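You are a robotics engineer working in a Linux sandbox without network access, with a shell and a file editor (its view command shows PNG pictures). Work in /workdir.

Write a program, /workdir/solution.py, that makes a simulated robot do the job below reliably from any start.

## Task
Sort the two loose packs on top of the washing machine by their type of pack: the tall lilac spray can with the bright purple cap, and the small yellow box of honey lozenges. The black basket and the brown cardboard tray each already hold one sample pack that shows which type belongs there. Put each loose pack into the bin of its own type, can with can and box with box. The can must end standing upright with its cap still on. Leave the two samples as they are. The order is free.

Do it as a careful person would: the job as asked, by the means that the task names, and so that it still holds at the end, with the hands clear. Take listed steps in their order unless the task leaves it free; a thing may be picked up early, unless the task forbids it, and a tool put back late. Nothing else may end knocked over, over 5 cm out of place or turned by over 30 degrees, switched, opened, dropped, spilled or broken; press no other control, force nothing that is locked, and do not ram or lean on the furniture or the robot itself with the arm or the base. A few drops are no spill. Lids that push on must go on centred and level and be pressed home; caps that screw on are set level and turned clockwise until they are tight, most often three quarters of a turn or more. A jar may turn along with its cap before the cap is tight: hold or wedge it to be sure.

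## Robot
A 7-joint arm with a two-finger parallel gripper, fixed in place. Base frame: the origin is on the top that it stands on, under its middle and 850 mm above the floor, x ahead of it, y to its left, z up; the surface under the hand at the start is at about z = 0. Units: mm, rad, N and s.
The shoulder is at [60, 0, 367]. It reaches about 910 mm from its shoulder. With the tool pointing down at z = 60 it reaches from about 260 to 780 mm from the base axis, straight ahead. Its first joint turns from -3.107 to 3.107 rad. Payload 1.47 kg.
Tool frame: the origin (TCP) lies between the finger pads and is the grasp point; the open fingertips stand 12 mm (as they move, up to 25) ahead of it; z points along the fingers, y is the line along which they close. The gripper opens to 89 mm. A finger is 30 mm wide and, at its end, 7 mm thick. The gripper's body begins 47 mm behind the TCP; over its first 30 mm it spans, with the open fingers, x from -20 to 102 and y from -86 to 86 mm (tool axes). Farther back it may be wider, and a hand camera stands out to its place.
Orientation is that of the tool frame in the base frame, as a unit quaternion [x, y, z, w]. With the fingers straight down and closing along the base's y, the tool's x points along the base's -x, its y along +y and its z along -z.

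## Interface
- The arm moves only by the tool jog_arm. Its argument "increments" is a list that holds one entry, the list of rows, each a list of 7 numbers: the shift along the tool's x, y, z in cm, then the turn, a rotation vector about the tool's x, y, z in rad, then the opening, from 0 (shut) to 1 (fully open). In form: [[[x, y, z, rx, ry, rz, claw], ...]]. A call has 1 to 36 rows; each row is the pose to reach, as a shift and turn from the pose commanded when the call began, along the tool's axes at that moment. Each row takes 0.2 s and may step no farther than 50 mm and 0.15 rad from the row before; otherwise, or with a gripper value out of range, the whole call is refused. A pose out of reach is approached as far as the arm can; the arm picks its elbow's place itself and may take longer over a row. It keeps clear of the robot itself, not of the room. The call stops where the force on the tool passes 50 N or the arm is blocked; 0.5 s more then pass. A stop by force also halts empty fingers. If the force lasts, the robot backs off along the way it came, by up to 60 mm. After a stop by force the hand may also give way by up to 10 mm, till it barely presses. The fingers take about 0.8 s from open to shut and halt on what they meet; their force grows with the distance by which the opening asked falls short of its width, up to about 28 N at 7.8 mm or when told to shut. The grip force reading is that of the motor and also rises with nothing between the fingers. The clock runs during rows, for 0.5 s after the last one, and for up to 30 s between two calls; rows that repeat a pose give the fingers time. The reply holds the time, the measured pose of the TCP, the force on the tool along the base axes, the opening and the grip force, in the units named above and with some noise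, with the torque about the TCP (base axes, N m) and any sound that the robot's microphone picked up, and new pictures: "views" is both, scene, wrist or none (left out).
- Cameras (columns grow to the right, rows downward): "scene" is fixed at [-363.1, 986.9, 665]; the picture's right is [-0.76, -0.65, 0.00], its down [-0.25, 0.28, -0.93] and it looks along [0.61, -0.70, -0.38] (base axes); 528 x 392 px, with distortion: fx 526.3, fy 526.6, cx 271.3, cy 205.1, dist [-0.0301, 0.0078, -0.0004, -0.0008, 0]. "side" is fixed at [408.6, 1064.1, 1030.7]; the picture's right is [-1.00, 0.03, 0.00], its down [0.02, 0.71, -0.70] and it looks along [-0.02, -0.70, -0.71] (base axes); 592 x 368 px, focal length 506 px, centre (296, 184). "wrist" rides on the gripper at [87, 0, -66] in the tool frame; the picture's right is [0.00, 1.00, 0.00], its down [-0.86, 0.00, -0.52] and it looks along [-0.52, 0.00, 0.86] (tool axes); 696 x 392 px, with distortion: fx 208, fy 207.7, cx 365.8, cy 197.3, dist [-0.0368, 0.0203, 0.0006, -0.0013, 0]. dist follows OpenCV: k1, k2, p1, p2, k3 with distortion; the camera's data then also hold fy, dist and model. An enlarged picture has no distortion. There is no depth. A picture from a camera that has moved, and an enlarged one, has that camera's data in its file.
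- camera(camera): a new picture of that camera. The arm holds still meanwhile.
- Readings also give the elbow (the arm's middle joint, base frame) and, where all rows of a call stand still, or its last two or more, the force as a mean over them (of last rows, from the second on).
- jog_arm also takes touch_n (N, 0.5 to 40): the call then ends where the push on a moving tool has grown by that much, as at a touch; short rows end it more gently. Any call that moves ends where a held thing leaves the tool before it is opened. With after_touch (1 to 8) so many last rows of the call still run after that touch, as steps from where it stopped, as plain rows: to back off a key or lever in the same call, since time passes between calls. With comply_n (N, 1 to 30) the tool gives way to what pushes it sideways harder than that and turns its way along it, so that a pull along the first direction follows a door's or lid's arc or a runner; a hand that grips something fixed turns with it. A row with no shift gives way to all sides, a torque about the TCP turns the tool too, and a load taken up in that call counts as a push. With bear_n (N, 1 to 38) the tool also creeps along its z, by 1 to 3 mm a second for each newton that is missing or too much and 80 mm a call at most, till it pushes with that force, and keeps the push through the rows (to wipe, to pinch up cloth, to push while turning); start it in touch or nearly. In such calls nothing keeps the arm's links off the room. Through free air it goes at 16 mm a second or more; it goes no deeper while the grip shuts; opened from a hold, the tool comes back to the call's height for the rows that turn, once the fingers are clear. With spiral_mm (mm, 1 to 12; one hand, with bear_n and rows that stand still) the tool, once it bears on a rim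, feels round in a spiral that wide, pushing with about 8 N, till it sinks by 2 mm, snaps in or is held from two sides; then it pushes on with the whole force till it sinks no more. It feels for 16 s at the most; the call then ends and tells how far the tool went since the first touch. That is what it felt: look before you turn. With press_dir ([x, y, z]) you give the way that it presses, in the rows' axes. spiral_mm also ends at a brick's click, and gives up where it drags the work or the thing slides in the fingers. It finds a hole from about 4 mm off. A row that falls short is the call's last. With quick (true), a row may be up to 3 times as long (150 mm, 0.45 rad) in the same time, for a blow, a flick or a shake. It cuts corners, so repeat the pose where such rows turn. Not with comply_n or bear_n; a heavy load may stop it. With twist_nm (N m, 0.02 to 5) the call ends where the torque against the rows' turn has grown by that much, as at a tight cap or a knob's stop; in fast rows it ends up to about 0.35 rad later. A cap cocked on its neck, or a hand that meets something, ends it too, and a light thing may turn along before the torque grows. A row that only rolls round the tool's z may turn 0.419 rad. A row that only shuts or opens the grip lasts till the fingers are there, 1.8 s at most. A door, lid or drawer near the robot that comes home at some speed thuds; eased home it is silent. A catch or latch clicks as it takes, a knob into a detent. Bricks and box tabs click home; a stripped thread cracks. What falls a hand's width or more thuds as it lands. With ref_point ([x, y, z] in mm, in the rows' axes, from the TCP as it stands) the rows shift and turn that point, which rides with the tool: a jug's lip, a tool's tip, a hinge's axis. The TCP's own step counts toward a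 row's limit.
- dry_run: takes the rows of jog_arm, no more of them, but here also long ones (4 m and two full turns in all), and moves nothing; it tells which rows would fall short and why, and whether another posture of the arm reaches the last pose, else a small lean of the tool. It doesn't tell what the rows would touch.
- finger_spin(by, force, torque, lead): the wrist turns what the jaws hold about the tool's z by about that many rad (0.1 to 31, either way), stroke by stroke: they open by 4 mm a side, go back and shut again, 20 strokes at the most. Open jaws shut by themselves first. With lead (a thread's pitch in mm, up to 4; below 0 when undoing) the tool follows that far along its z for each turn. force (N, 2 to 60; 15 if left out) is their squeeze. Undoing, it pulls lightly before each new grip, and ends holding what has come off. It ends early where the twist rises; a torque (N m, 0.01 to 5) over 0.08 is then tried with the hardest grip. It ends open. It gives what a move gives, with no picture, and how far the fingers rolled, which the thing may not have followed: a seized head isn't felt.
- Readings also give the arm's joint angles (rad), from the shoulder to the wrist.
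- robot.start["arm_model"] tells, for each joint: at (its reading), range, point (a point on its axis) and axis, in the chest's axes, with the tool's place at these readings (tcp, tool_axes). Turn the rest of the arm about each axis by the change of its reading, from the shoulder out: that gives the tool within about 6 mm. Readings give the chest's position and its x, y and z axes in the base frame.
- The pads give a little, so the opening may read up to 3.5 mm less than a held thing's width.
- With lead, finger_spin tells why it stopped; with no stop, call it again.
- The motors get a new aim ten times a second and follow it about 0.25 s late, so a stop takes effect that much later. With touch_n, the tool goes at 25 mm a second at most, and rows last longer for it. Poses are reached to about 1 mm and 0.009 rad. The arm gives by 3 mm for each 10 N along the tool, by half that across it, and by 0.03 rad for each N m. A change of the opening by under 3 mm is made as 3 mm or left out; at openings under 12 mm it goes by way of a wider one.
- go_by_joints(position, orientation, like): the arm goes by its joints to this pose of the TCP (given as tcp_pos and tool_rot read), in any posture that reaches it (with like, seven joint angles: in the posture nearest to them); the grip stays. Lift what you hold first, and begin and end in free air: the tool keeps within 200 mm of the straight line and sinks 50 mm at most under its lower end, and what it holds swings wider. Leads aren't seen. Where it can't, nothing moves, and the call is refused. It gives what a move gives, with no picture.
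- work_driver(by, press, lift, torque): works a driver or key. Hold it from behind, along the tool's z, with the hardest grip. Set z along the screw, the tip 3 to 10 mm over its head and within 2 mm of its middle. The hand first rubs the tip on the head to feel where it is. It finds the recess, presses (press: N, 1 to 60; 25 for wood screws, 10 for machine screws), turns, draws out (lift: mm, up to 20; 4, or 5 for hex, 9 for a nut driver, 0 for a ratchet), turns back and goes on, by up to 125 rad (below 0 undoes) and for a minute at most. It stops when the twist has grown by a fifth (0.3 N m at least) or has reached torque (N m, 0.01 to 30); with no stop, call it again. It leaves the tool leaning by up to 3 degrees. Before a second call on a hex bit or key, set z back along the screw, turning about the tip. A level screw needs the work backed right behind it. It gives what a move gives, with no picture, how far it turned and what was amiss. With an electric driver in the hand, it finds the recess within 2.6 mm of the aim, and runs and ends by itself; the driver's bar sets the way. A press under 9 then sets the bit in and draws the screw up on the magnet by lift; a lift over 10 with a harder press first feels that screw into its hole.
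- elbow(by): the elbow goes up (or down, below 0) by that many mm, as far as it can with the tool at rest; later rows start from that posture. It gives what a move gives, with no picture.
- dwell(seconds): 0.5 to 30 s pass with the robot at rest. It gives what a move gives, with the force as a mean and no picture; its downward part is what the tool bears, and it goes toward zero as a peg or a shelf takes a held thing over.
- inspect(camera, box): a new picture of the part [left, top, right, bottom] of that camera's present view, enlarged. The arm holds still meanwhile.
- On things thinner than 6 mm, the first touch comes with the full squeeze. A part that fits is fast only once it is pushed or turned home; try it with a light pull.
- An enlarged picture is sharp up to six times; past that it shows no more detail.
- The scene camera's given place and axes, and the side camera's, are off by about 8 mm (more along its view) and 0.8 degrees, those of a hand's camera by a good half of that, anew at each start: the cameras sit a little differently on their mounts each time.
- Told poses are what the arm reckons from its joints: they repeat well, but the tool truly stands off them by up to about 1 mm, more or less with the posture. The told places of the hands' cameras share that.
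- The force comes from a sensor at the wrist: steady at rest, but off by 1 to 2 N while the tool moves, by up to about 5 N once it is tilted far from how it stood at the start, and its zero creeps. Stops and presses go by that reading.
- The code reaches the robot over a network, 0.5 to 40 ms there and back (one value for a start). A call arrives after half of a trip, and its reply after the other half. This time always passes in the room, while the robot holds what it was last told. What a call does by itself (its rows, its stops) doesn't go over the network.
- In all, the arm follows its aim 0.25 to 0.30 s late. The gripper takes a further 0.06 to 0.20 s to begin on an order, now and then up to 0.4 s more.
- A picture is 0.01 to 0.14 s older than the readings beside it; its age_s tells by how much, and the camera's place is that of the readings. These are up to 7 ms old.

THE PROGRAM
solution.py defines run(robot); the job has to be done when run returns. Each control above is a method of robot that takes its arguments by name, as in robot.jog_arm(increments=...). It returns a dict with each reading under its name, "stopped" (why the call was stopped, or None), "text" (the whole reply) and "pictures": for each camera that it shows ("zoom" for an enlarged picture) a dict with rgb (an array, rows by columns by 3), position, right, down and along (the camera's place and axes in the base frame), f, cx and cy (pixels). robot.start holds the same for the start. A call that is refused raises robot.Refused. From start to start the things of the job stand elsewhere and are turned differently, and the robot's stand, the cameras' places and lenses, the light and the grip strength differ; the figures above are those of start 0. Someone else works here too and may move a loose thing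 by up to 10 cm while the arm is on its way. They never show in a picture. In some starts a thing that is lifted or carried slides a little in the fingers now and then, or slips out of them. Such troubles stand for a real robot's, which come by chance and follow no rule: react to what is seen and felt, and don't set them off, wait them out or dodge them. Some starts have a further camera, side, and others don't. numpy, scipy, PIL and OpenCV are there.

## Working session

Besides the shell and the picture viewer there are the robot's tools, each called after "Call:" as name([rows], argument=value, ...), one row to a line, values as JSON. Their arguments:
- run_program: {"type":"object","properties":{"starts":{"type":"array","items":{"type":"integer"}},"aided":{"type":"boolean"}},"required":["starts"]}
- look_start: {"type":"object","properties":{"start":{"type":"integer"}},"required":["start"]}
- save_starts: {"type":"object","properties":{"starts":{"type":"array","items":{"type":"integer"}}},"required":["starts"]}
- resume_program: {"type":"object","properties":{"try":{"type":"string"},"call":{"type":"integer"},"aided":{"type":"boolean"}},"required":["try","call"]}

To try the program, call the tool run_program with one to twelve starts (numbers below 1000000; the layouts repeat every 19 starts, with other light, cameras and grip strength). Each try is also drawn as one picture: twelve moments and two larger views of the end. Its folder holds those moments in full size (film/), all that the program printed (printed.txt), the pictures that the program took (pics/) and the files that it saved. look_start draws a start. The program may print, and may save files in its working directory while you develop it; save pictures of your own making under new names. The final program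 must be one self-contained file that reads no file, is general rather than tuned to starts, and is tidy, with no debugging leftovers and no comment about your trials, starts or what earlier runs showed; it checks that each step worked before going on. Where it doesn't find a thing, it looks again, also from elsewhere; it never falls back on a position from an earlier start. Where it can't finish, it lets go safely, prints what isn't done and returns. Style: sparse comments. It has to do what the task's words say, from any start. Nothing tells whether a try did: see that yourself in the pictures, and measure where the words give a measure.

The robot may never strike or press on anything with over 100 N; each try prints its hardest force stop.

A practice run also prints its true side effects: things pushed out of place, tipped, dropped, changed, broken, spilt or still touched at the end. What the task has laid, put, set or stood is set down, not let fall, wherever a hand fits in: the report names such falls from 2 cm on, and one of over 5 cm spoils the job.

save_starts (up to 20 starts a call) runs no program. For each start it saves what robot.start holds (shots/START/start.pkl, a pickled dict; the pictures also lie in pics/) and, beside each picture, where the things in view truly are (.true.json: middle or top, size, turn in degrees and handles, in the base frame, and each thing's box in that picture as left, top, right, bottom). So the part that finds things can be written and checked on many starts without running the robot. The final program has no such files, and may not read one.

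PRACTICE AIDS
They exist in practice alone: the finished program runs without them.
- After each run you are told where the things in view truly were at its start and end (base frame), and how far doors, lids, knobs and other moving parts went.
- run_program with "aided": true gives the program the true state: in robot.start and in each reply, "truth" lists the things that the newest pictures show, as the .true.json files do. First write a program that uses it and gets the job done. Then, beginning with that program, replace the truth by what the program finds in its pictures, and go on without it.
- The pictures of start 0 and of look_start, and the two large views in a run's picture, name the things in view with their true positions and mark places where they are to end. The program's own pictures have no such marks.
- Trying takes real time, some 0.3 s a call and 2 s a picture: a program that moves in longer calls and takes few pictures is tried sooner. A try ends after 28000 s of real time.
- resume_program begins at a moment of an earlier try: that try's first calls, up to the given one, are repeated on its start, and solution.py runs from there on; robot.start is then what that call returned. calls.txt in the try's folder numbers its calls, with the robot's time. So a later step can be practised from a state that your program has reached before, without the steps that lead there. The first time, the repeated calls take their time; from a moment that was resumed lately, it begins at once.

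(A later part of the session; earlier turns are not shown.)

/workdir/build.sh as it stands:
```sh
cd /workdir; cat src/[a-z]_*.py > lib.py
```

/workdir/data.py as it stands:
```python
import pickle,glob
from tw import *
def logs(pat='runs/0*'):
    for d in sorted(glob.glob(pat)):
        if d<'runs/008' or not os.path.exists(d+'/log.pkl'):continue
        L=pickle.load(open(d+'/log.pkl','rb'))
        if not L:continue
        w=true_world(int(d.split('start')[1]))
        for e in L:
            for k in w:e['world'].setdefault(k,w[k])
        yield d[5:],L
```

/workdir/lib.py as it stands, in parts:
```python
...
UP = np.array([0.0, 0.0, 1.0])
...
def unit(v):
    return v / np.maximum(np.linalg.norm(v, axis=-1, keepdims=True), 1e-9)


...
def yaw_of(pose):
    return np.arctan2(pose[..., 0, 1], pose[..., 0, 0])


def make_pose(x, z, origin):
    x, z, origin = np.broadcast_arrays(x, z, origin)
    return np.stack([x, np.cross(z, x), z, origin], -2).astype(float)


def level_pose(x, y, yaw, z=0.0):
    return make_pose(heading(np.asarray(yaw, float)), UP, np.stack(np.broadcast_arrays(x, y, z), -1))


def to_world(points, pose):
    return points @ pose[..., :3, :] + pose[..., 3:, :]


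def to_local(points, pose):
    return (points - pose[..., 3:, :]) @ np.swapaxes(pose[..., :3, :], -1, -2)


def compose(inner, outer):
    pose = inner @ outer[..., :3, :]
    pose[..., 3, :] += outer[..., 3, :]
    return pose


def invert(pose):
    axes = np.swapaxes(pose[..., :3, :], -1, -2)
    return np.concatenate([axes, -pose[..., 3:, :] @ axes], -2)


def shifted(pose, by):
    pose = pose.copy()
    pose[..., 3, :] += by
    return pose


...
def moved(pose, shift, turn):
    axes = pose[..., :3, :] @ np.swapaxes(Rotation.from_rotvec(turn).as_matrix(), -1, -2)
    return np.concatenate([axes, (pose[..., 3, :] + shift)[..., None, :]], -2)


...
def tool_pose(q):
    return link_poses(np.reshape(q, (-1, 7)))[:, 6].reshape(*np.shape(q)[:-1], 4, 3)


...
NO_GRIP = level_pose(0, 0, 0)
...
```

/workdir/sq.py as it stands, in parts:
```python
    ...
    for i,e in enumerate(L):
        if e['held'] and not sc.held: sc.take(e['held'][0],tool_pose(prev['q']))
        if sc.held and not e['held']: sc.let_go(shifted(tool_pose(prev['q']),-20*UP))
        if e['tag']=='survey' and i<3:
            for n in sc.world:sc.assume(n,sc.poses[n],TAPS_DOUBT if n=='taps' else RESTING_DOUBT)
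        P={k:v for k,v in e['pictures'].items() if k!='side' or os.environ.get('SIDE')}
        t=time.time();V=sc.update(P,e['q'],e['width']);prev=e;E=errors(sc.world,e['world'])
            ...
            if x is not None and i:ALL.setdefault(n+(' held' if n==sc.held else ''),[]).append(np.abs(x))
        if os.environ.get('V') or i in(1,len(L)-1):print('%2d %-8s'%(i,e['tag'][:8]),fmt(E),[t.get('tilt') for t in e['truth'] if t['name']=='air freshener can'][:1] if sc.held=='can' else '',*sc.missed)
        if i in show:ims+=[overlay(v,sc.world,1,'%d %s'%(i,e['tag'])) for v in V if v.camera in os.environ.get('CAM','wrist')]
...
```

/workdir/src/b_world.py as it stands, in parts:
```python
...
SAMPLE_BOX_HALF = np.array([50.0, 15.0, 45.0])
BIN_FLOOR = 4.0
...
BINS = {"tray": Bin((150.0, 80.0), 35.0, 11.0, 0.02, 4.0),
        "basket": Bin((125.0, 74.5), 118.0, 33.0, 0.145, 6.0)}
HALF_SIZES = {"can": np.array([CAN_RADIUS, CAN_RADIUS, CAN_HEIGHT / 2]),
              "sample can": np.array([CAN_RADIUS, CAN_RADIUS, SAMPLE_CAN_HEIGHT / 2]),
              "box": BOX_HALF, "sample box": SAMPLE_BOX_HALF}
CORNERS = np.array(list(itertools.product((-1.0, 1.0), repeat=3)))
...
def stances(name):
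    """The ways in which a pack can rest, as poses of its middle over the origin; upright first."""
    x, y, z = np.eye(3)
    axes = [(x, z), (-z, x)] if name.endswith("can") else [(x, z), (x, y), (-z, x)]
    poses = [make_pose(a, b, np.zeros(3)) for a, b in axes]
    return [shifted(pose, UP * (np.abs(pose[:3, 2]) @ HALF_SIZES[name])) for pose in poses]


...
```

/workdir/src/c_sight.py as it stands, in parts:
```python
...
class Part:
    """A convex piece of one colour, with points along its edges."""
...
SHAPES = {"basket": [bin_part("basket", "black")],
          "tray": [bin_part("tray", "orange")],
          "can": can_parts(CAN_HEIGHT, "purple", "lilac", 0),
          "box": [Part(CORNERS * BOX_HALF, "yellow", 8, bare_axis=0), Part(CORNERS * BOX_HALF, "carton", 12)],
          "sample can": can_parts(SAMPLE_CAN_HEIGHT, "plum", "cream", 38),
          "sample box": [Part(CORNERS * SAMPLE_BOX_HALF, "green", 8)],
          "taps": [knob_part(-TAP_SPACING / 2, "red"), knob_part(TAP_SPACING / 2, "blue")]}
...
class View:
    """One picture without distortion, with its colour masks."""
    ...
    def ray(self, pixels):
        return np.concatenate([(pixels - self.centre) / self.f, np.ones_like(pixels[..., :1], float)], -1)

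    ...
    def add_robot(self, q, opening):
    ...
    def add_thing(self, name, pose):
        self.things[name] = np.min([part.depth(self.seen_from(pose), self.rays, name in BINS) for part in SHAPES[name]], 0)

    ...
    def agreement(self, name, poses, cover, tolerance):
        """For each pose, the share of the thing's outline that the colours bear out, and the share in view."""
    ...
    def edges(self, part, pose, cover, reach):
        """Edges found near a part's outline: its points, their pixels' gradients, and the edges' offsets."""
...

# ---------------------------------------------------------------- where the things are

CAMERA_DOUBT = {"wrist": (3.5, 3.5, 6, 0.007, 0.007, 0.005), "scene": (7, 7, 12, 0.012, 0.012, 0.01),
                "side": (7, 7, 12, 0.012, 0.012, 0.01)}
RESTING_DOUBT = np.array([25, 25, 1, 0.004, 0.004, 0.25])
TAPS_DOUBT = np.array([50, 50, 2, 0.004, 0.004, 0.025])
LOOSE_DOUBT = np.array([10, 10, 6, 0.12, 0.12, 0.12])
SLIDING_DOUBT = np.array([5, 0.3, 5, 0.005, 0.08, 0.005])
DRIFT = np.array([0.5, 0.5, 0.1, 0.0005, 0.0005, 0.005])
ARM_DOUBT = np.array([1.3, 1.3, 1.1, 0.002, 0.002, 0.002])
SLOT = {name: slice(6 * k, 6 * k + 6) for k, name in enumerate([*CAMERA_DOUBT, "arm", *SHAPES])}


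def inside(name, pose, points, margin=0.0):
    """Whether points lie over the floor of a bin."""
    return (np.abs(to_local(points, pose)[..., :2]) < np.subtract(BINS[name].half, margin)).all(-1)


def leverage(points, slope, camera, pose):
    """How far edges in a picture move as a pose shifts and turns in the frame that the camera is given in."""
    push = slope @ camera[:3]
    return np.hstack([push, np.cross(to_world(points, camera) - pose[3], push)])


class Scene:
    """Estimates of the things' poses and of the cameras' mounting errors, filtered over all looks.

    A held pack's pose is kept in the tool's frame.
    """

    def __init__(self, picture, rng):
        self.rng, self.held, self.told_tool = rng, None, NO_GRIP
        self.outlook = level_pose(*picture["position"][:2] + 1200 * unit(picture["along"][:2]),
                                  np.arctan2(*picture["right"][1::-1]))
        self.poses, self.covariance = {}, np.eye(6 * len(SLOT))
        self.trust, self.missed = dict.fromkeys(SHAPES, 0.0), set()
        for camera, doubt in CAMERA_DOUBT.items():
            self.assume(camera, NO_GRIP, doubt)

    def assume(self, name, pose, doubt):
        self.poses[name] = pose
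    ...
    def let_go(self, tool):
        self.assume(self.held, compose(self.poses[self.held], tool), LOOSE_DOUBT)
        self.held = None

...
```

View /workdir/m2.png

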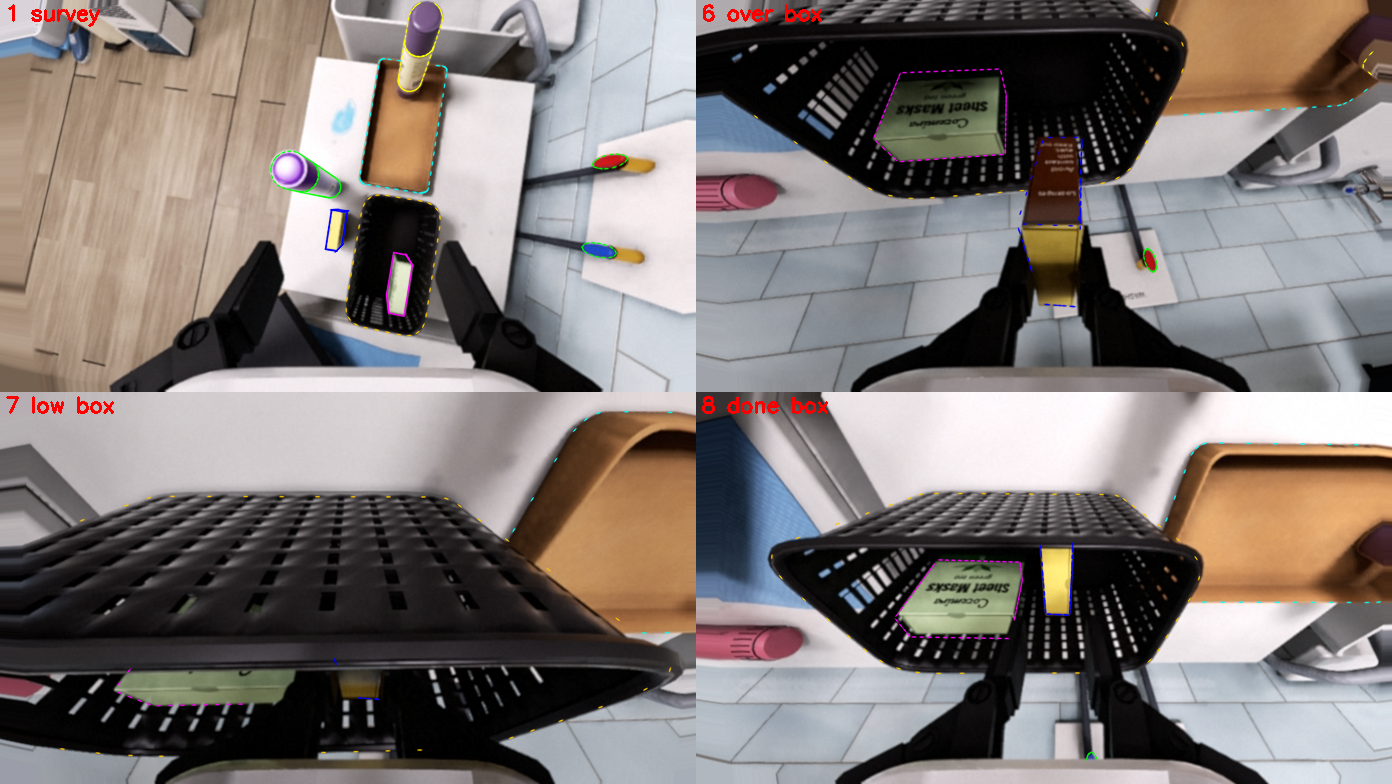

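```bash
cd /workdir && export OMP_NUM_THREADS=1 OPENBLAS_NUM_THREADS=1 && python - <<'E'
def rep(a,b):
    global s
    assert s.count(a)==1,(s.count(a),a)
    s=s.replace(a,b)
s=open('src/c_sight.py').read()
s=s[:s.index("# ---------------------------------------------------------------- where the things are")]
rep('''Part(CORNERS * SAMPLE_BOX_HALF, "green", 8)''','''Part(np.maximum(CORNERS * SAMPLE_BOX_HALF, (-99, -99, -33)), "green", 8)''')
s+='''# ---------------------------------------------------------------- where the things are

# Standard deviations of shifts and turns along x, y and z.
CAMERA_DOUBT = {"wrist": (3.5, 3.5, 6, 0.007, 0.007, 0.005),
                "scene": (7, 7, 12, 0.012, 0.012, 0.01),
                "side": (7, 7, 12, 0.012, 0.012, 0.01)}
ARM_DOUBT = (1.3, 1.3, 1.1, 0.002, 0.002, 0.002)
TAPS_DOUBT = (50, 50, 2, 0.004, 0.004, 0.025)
RESTING_DOUBT = (25, 25, 1, 0.004, 0.004, 0.25)
RELEASED_DOUBT = (6, 6, 3, 0.08, 0.08, 0.1)
GRIP_DOUBT = (3, 0.7, 3, 0.015, 0.04, 0.015)
SLIDING_DOUBT = (4, 0.3, 4, 0.005, 0.06, 0.005)
DRIFT = (0.5, 0.5, 0.1, 0.0005, 0.0005, 0.005)
SLOT = {name: slice(6 * k, 6 * k + 6) for k, name in enumerate([*CAMERA_DOUBT, "arm", *SHAPES])}
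# Rounds of the search: poses kept, tolerance of the outline as a share of the thing's size, jitter.
SEARCH_ROUNDS = [(100, 0.3, 1.0), (50, 0.3, 0.6), (25, 0.2, 0.3), (10, 0.15, 0.15), (1, 0.15, 0.0)]


def inside(name, pose, points, margin=0.0):
    """Whether points lie over a bin."""
    return (np.abs(to_local(points, pose)[..., :2]) < np.subtract(BINS[name].half, margin)).all(-1)


def leverage(points, slope, camera, pose):
    """How far edges in a picture move as a pose shifts and turns in the frame that the camera is given in."""
    push = slope @ camera[:3]
    return np.hstack([push, np.cross(to_world(points, camera) - pose[3], push)])


class Scene:
    """Estimates of the things' poses and of the cameras' mounting errors, filtered over all looks.

    A held pack's pose is kept in the tool's frame. Things are sighted once the wrist camera has
    borne them out, and missed when the pictures should show them but don't.
    """

    def __init__(self, picture, rng):
        self.rng, self.held, self.told_tool = rng, None, NO_GRIP
        self.outlook = level_pose(*picture["position"][:2] + 1200 * unit(picture["along"][:2]),
                                  np.arctan2(picture["right"][1], picture["right"][0]))
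        self.poses, self.covariance = {}, np.eye(6 * len(SLOT))
        self.trust, self.sighted, self.missed = dict.fromkeys(SHAPES, 0.0), set(), set()
        for camera, doubt in CAMERA_DOUBT.items():
            self.assume(camera, NO_GRIP, doubt)

    def assume(self, name, pose, doubt):
        self.poses[name] = pose
        self.covariance[SLOT[name]] = self.covariance[:, SLOT[name]] = 0
        self.loosen(name, doubt)

    def loosen(self, name, doubt):
        self.covariance[SLOT[name], SLOT[name]] += np.diag(np.square(doubt))

    def settle(self, name, pose):
        self.assume(name, pose, TAPS_DOUBT if name == "taps" else RESTING_DOUBT)
        self.trust[name] = 0.0
        self.sighted.discard(name)

    def start_over(self):
        """Keep the estimates only as first guesses."""
        for camera, doubt in CAMERA_DOUBT.items():
            self.assume(camera, self.poses[camera], doubt)
        for name, pose in self.world.items():
            self.settle(name, pose)

    def take(self, pack, grip):
        self.held = pack
        self.assume(pack, grip, GRIP_DOUBT)

    def put(self, tool):
        self.assume(self.held, compose(self.poses[self.held], tool), RELEASED_DOUBT)
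        self.sighted.discard(self.held)
        self.trust[self.held], self.held = 0.0, None

    def forget(self, name):
        del self.poses[name]
        self.sighted.discard(name)
        self.missed.discard(name)
        if name == self.held:
            self.held = None

    def parent(self, name):
        return self.poses["arm"] if name == self.held else NO_GRIP

    @property
    def world(self):
        return {name: compose(self.poses[name], self.parent(name)) for name in SHAPES if name in self.poses}

    def wall_side(self):
        """The basket's frame with y towards the wall that it stands along; a guess where it is not seen."""
        pose = self.poses.get("basket", self.poses.get("tray", self.outlook))
        return moved(pose, 0, np.pi * UP) if pose[1] @ self.outlook[1] < 0 else pose

    def update(self, pictures, q, opening):
        views = [View(*item) for item in pictures.items() if item[0] in CAMERA_DOUBT]
        self.told_tool = tool_pose(q)
        self.assume("arm", self.told_tool, ARM_DOUBT)
        self.aim(views)
        for view in views:
            view.add_robot(q, opening)
            for name, pose in self.world.items():
                view.add_thing(name, pose)
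        for name in SHAPES:
            self.loosen(name, SLIDING_DOUBT if name == self.held else DRIFT)
            self.search(name, views)
        self.refine(views)
        for name, pose in self.world.items():
            borne, shown = np.array([v.agreement(name, pose[None], v.cover(name), 0.15)[:, 0] for v in views]).T
            confirmed = {v.camera for v, ok in zip(views, borne > np.maximum(0.4 * shown, 0.15)) if ok}
            self.trust[name] = max(self.trust[name], (borne - 0.35 * shown).sum())
            if "wrist" in confirmed:
                self.sighted.add(name)
            if confirmed:
                self.missed.discard(name)
            elif shown.sum() > 0.5 and borne.sum() < 0.25 * shown.sum():
                self.missed.add(name)
        return views

    def aim(self, views):
        for view in views:
            view.pose = compose(self.poses[view.camera], view.told)
            if view.camera == "wrist":
                view.pose = compose(compose(view.pose, invert(self.told_tool)), self.poses["arm"])

    def plausible(self, name, places):
        usable = np.hypot(places[:, 0], places[:, 1]) < 1200
        if name.startswith("sample"):
            usable &= np.any([inside(b, self.poses[b], places, -120) for b in BINS if b in self.poses], 0)
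        if name == "taps":
            usable &= (np.abs(to_local(places, self.wall_side())[:, :2] - (-160, 250)) < (180, 210)).all(1)
        return usable

    def seeds(self, name, views):
        """Spots (x, y, yaw) and ways to rest that put a part of the thing behind a pixel of its colour."""
        ways = np.array(stances(name)[:3 if name == "box" else 2] if name in HALF_SIZES else [NO_GRIP])
        spots, kinds, count = [np.zeros((0, 3))], [np.zeros(0, int)], 1500 // len(SHAPES[name])
        for view, part in itertools.product(views, SHAPES[name]):
            blobs = cv2.connectedComponents((view.masks[part.colour] > 0.6).astype(np.uint8))[1]
            rows, columns = np.nonzero(blobs)
            if len(rows) < 8:
                continue
            weight = np.bincount(blobs[rows, columns])[blobs[rows, columns]] ** -0.4
            drawn = self.rng.choice(len(rows), count, p=weight / weight.sum())
            rays = view.ray(np.column_stack([columns[drawn], rows[drawn]])) @ view.pose[:3]
            kind, yaw = self.rng.integers(-1, len(ways), size=count).clip(0), self.rng.uniform(-np.pi, np.pi, count)
            if name == "taps":
                yaw[:] = yaw_of(self.wall_side())
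            marks = part.points[self.rng.integers(len(part.points), size=count)]
            marks = part.middle + (marks - part.middle) * self.rng.uniform(0, 1, (count, 1))
            marks = to_world(marks[:, None], compose(ways[kind], level_pose(0, 0, yaw)))[:, 0]
            distance = (marks[:, 2] - view.pose[3, 2]) / np.minimum(rays[:, 2], -1e-3)
            places = view.pose[3] + distance[:, None] * rays - marks
            usable = (distance > 0) & self.plausible(name, places)
            spots.append(np.column_stack([places[:, :2], yaw])[usable])
            kinds.append(kind[usable])
        return np.concatenate(spots), ways[np.concatenate(kinds)]

    def placed(self, name, spots, ways):
        """Poses for spots on the table or, for the held pack, in the plane between the pads."""
        if name == self.held:
            plane = make_pose(UP, np.array([0.0, 1.0, 0.0]), self.poses[name][3])
            return compose(compose(ways, invert(plane)), compose(level_pose(*spots.T), plane))
        floor = np.zeros(len(spots))
        for b in set(BINS) & set(self.poses):
            floor[inside(b, self.poses[b], spots * (1, 1, 0))] = BIN_FLOOR * (name in HALF_SIZES)
        return compose(ways, level_pose(*spots.T, floor))

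    def search(self, name, views):
        """Look for a pose that explains the pictures clearly better than the present estimate."""
        covers, known = [view.cover(name) for view in views], self.poses.get(name)

        def score(poses, tolerance=0.15):
            poses = compose(poses, self.parent(name))
            borne, shown = sum(v.agreement(name, poses, cover, tolerance) for v, cover in zip(views, covers))
            return borne - 0.35 * shown - 0.08 * (np.abs(poses[:, 2, 2]) < 0.5)

        if name == self.held:
            stride = np.array([5, 5, 0.08])
            spots, ways = 1.6 * stride * self.rng.normal(size=(600, 3)), np.array([known] * 600)
        else:
            stride = np.array((24, 24, 0.1) if name in BINS else (12, 12, 0.25 * (name != "taps")))
            spots, ways = self.seeds(name, views)
        if not len(spots):
            return
        for keep, tolerance, jitter in SEARCH_ROUNDS:
            best = np.argsort(-score(self.placed(name, spots, ways), tolerance))[:keep].repeat(500 // keep)
            spots, ways = spots[best] + jitter * stride * self.rng.normal(size=(len(best), 3)), ways[best]
        found, needed = self.placed(name, spots[:1], ways[:1]), 0.1
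        if known is not None:
            nudges = self.rng.normal(size=(80, 3)) * ((1.5, 0.5, 1.5) if name == self.held else (3, 3, 1))
            old = score(shifted(np.array([known] * 80), nudges)).max()
            far = np.linalg.norm(found[0, 3] - known[3]) > 130 and old > -0.08 and name not in self.missed
            needed = max(needed, old + (0.1 if name == self.held else 0.2), far * self.trust[name])
        if score(found)[0] > needed:
            if name == self.held:
                self.poses[name] = found[0]
            else:
                self.settle(name, found[0])
            for view in views:
                view.add_thing(name, self.world[name])

    def refine(self, views):
        """An iterated Kalman update from the edges in the pictures."""
        prior, information = dict(self.poses), np.linalg.inv(self.covariance)
        covers = {(view, name): view.cover(name) for view in views for name in self.world}
        change = np.zeros(len(information))
        for reach in (10, 8, 6, 4, 3, 2.5, 2, 2):
            hessian, gradient, world = information.copy(), information @ change, self.world
            for (view, name), cover in covers.items():
                found = [view.edges(part, world[name], cover, reach) for part in SHAPES[name]]
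                points, slope, offset = (np.concatenate(x) for x in zip(*found))
                if len(offset) < 5:
                    continue
                rows = np.zeros((len(offset), len(change)))
                to_parent = compose(view.pose, invert(self.parent(name)))
                riding = (name == self.held) - (view.camera == "wrist")
                rows[:, SLOT[name]] = leverage(points, slope, to_parent, self.poses[name])
                rows[:, SLOT[view.camera]] = -leverage(points, slope, NO_GRIP, NO_GRIP)
                rows[:, SLOT["arm"]] = riding * leverage(points, slope, view.pose, self.poses["arm"])
                noise = np.hypot(0.6, 0.5 * view.f / points[:, 2]) * max(reach / 3, 1)
                weight = min(1, 15 / len(offset)) / noise ** 2 / (1 + (offset / (1.5 * noise)) ** 2)
                hessian += rows.T @ (weight[:, None] * rows)
                gradient -= rows.T @ (weight * offset)
            change -= np.linalg.solve(hessian, gradient)
            self.poses = {name: moved(pose, *change[SLOT[name]].reshape(2, 3)) for name, pose in prior.items()}
            self.aim(views)
        self.covariance = np.linalg.inv(hessian)
'''
open('src/c_sight.py','w').write(s)
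s=open('sq.py').read()
rep("sc.take(e['held'][0],tool_pose(prev['q']))","sc.take(*e['held'])")
rep("sc.let_go(","sc.put(")
rep("""
            for n in sc.world:sc.assume(n,sc.poses[n],TAPS_DOUBT if n=='taps' else RESTING_DOUBT)""","sc.start_over()")
rep(",*sc.missed)",",*sc.missed,'|',*(set(SHAPES)-sc.sighted))")
open('sq.py','w').write(s)
E
bash build.sh; (python sq.py '0*' > p1.txt & K=1 python ptest.py 2000 0 1 3 4 5 6 7 8 9 10 11 12 13 14 15 16 17 18 > p2.txt; wait); grep -v cam p1.txt | grep -v '^0'; cat p2.txt; cat ptest.py
```

```text
 1 survey   bet:   5 -0  -0 tay:   7 -0  -0 can:   5  1   0 box:   3 -1   1 san:   7 -0   0 sox:   5  1   0 tps:   9  1   0  |
17 survey   bet:   1 -0  -0 tay:   3 -0  -0 can:   3  1   1 box:   2  1  -0 san:   5 -0   0 sox:   1  1  -0 tps:   4  1  -0  |
 1 survey   bet:   4 -1  -0 tay:   5 -0   1 can:   3  0   0 box:   3 -0  -0 san:   2  0   0 sox:   4  1   0 tps:   5  1   0  | sample can
17 survey   bet:   3 -0  -1 tay:   3 -0   0 can:   3  1   0 box:   2  0   0 san:   4 -1   0 sox:   3  0  -0 tps:   2  1   0  |
 1 survey   bet:   7 -0   0 tay:   6  1   0 can:   8  0   0 box:   7 -0   1 san:   6  0   0 sox:   7  0   0 tps:   6  1   0  |
16 survey   bet:   3 -0  -0 tay:   2  1  -0 can:   1  0   0 box:   4 -0   1 san:   1 -1   0 sox:   4  1  -0 tps:   3  1   0  |
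 1 survey   bet:   7  0  -1 tay:   9 -0  -0 can:   5  1   0 box:   4  0  -0 san:   8  0   0 sox:   8  0  -2 tps:  10  0   1  | sample can
 6 after tr bet:   2 -0  -0 tay:   5 -0  -0 can:   3  1   0 box:  76132 -18 san:   5 -0   0 sox:   2  0  -1 tps:   4  0   1  box |
 1 survey   bet:   2 -0  -0 tay:   6  0  -0 can:   5  0   0 box:   2 -0  -1 san:   7  0   0 sox:   4  1   1 tps:   5  1  -0  |
16 survey   bet:   2 -1  -0 tay:   2 -0  -0 can:   0  0   0 box:   1  1  -0 san:   1 -1   0 sox:   3  1   0 tps:   2  0  -1  |
 1 survey   bet:   5 -0   0 tay:   3  0   0 can:   2 -0   0 box:   3 -0   0 san:   4 -0   0 sox:   5  1   0 tps:   3  2   0  | can
16 survey   bet:   3  0   0 tay:   2  1   0 can:   3  1   1 box:   3  1   1 san:   4 -0   0 sox:   3  2  -0 tps:   2  2   0  |
 1 survey   bet:   3 -0   0 tay:   2 -0  -0 can:   3  0   0 box:   4  0  -1 san:   1  0   0 sox:   4  1  -0 tps:   3  0   0  | can
16 survey   bet:   3 -0  -0 tay:   3 -0  -0 can:   2 -0   0 box:   3  2   1 san:   2 -1   0 sox:   4  1  -1 tps:   4  0   0  |
 1 survey   bet:   6 -1  -0 tay:   6 -0   0 can:   3  0   0 box:   1  1   0 san:   --       sox:   6  1   0 tps:   6  1   0  | sample can
16 survey   bet:   3 -1   0 tay:   2 -1  -0 can:   1 -1   0 box:   3  0   0 san:  29-11  90 sox:   3  1   0 tps:   3  0   0  | sample can
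 1 survey   bet:   9 -1  -3 tay:   6  0  -0 can:   3  1   0 box:   2  0  -1 san:   8  0   0 sox:   5 -0  -0 tps:   6  1  -0  |
16 survey   bet:   2 -0  -0 tay:   4  1  -0 can:   3  0   0 box:   9 -0   1 san:   4 -1   0 sox:   5  0  -1 tps:   4  1  -1  |
 1 survey   bet:   4 -0  -1 tay:   4  0  -0 can:   0  0   0 box:   3 -0  -0 san:   3  0   0 sox:   4  0  -0 tps:   2  1   0  |
16 survey   bet:   3 -0  -0 tay:   2  1  -0 can:   3  0   0 box:   5  1  -1 san:   2 -1   0 sox:   5  1  -0 tps:   3  1  -0  |
 1 survey   bet:   1 -1  -0 tay:   3  0   0 can:   2  1   0 box:   1 -0  -0 san:   3 -0   0 sox:   1  0  -0 tps:   2  0   1  | box
16 survey   bet:   1 -1  -0 tay:   3 -0   0 can:   5  1   1 box:   4 -0   1 san:   4 -1   0 sox:   1  1  -0 tps:   4 -0   0  |
basket      [2.8 0.3 0.3] [4.5 1.1 0.7] [9.1 1.8 3.1]
tray        [3.  0.4 0.2] [5.6 0.9 0.6] [9.4 1.2 0.8]
can         [2.1 0.5 0.2] [4.7 1.  0.4] [7.6 1.3 1.4]
box         [3.1 0.4 0.3] [5.  2.3 0.8] [8.7 6.7 1.4]
sample can  [3.9 0.6 0.2] [8.6 1.3 0.4] [149.7  76.2  90.3]
sample box  [3.3 0.7 0.3] [4.8 1.1 0.7] [7.9 1.6 1.6]
taps        [3.  0.7 0.3] [5.9 1.3 1. ] [10.   2.   1.7]
box held    [2.  0.5 0.3] [3.5 1.8 0.7] [ 76.1 132.   17.9]
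can held    [2.2 0.8 0.6] [4.2 1.6 4. ] [7.9 2.3 7.3]
0 box t2.7 cost 5665 (833 2333) gaps tr 22 pk 32 ca 9 pl 8 len 1270 912 sw 1.0 0.3 rest [-49.  -1.  39.] yaw 49 pitch 82 z 66
1 box t3.0 cost 4049 (649 1738) gaps tr 11 pk 29 ca 19 pl 9 len 1006 388 sw 0.5 0.1 rest [-50.  -5.  39.] yaw -38 pitch 82 z 66
3 box t2.9 cost 8300 (730 2205) gaps tr 33 pk 13 ca 25 pl 9 len 611 571 sw 0.5 0.8 rest [-51.   3.  39.] yaw 42 pitch 82 z 60
4 box t2.8 cost 4631 (813 2638) gaps tr 24 pk 24 ca 25 pl 7 len 404 775 sw 0.6 1.2 rest [-50.  -2.  39.] yaw 47 pitch 82 z 61
5 box t3.3 cost 3780 (580 2682) gaps tr 18 pk 26 ca 31 pl 5 len 199 277 sw 0.0 0.2 rest [-52.   0.  39.] yaw -135 pitch 90 z 66
6 box t3.0 cost 4166 (303 2195) gaps tr 29 pk 27 ca 22 pl 8 len 329 1019 sw 0.9 1.0 rest [-50.   1.  39.] yaw 46 pitch 82 z 60
7 box t2.7 cost 4559 (852 2446) gaps tr 30 pk 23 ca 19 pl 7 len 370 849 sw 0.4 0.3 rest [-49.  -1.  39.] yaw 48 pitch 82 z 61
8 box t2.8 cost 28742 (270 1801) gaps tr 15 pk 24 ca 14 pl 11 len 1218 468 sw 0.6 0.3 rest [-50.  -0.  39.] yaw -130 pitch 82 z 60
9 box t2.6 cost 6571 (838 2370) gaps tr 36 pk 41 ca 20 pl 8 len 834 239 sw 1.3 0.3 rest [-50.  -0.  39.] yaw 47 pitch 82 z 66
10 box t2.8 cost 6924 (538 2272) gaps tr 34 pk 42 ca 23 pl 8 len 447 491 sw 0.6 0.2 rest [-47.  -0.  39.] yaw -36 pitch 90 z 66
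11 box t3.0 cost 8381 (6334 1575) gaps tr 25 pk 10 ca 23 pl 11 len 175 292 sw 0.2 0.2 rest [-49.   1.  39.] yaw -40 pitch 90 z 73
12 box t3.1 cost 10381 (367 2297) gaps tr 37 pk 31 ca 9 pl 8 len 441 675 sw 0.1 0.1 rest [-50.   2.  39.] yaw 46 pitch 82 z 60
13 box t3.0 cost 4696 (803 2475) gaps tr 25 pk 16 ca 15 pl 7 len 273 1034 sw 0.6 1.6 rest [-48.  -1.  39.] yaw 49 pitch 82 z 61
guess taps 14
14 box t3.3 cost 2532 (237 1804) gaps tr 26 pk 30 ca 30 pl 9 len 218 273 sw 0.0 0.0 rest [-49.  -4.  39.] yaw -39 pitch 82 z 60
15 box t3.1 cost 3279 (553 2081) gaps tr 33 pk 17 ca 20 pl 8 len 244 373 sw 0.0 0.3 rest [-50.   1.  39.] yaw -37 pitch 90 z 66
16 box t3.5 cost 15337 (3308 3654) gaps tr 27 pk 5 ca 16 pl 6 len 355 397 sw 0.0 0.1 rest [-41.  -0.  39.] yaw -90 pitch 102 z 72
17 box t2.9 cost 9630 (278 1950) gaps tr 28 pk 35 ca 12 pl 10 len 266 1277 sw 0.1 1.0 rest [-53.   1.  39.] yaw -128 pitch 82 z 60
18 box t3.2 cost 3292 (287 2160) gaps tr 42 pk 35 ca 20 pl 10 len 211 429 sw 0.2 0.4 rest [-49.  -3.  39.] yaw -43 pitch 82 z 60
from tw import *
import time,sys
np.set_printoptions(suppress=True,precision=2,linewidth=170)
def report(s,pack,b,w,H,p,t):
    T=tool_pose(p.place.at);rest=compose(p.grip,T);loc=compose(rest,invert(w[b]));G=tool_pose(p.pick.at)
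    sw=[np.abs((swivel_direction(x[:-1])*np.diff(x,axis=0)).sum(1)).sum() for x in(p.travel,p.carry)]
    print(s,pack,'t%.1f cost %.0f (%.0f %.0f)'%(t,p.cost,p.pick.cost,p.place.cost),'gaps tr %.0f pk %.0f ca %.0f pl %.0f'%(H.travel.gaps(p.travel[8:]).min(),H.approach.gaps(p.pick.at).min(),H.carry.gaps(p.carry,p.grip).min(),H.release.gaps(p.place.at).min()),'len %.0f %.0f sw %.1f %.1f'%(*[joint_distance(x[1:],x[:-1]).sum() for x in(p.travel,p.carry)],*sw),'rest',loc[3].round(),'yaw %.0f'%np.degrees(np.arctan2(loc[0,1],loc[0,0])),'pitch %.0f z %.0f'%(np.degrees(np.arctan2(-T[2,2],T[0,2])),G[3,2]))
    if os.environ.get('V'):
        from pdiag_names import names
        for nm,sp,a,b in(('in',H.approach,p.pick.at,p.pick.before),('lift',H.hold,p.pick.at,p.pick.after),('low',H.hold,p.place.at,p.place.before),('out',H.release,p.place.at,p.place.after)):
            g=sp.gaps(track(a[None],straight_poses(tool_pose(a),tool_pose(b),20)[None])[0],p.grip)[0].min(0);n=names(sp,w);print('     ',nm,[(n[i],int(g[i])) for i in np.argsort(g)[:4] if g[i]<18],end='')
        print(' roll %.2f'%G[1,2])
    return rest
if __name__=='__main__':
 for s in map(int,sys.argv[2:]):
    w=true_world(s);q=np.array(dev.load(s)['joint angles']);rng=np.random.default_rng(0);N=int(sys.argv[1])
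    for pack,b in(('box','basket'),('can','tray'))[:int(os.environ.get('K',2))]:
        t=time.time();G,c,wd=grip_options(pack,w[pack]);H=Handling(w,pack,b,wd,rng)
        try:p=H.plan(q,G,c,N)
        except NoWay:
            import traceback;print(s,pack,'FAIL',[f.name+str(f.lineno) for f in traceback.extract_tb(sys.exc_info()[2])]);continue
        w[pack]=report(s,pack,b,w,H,p,time.time()-t);q=p.place.after
```

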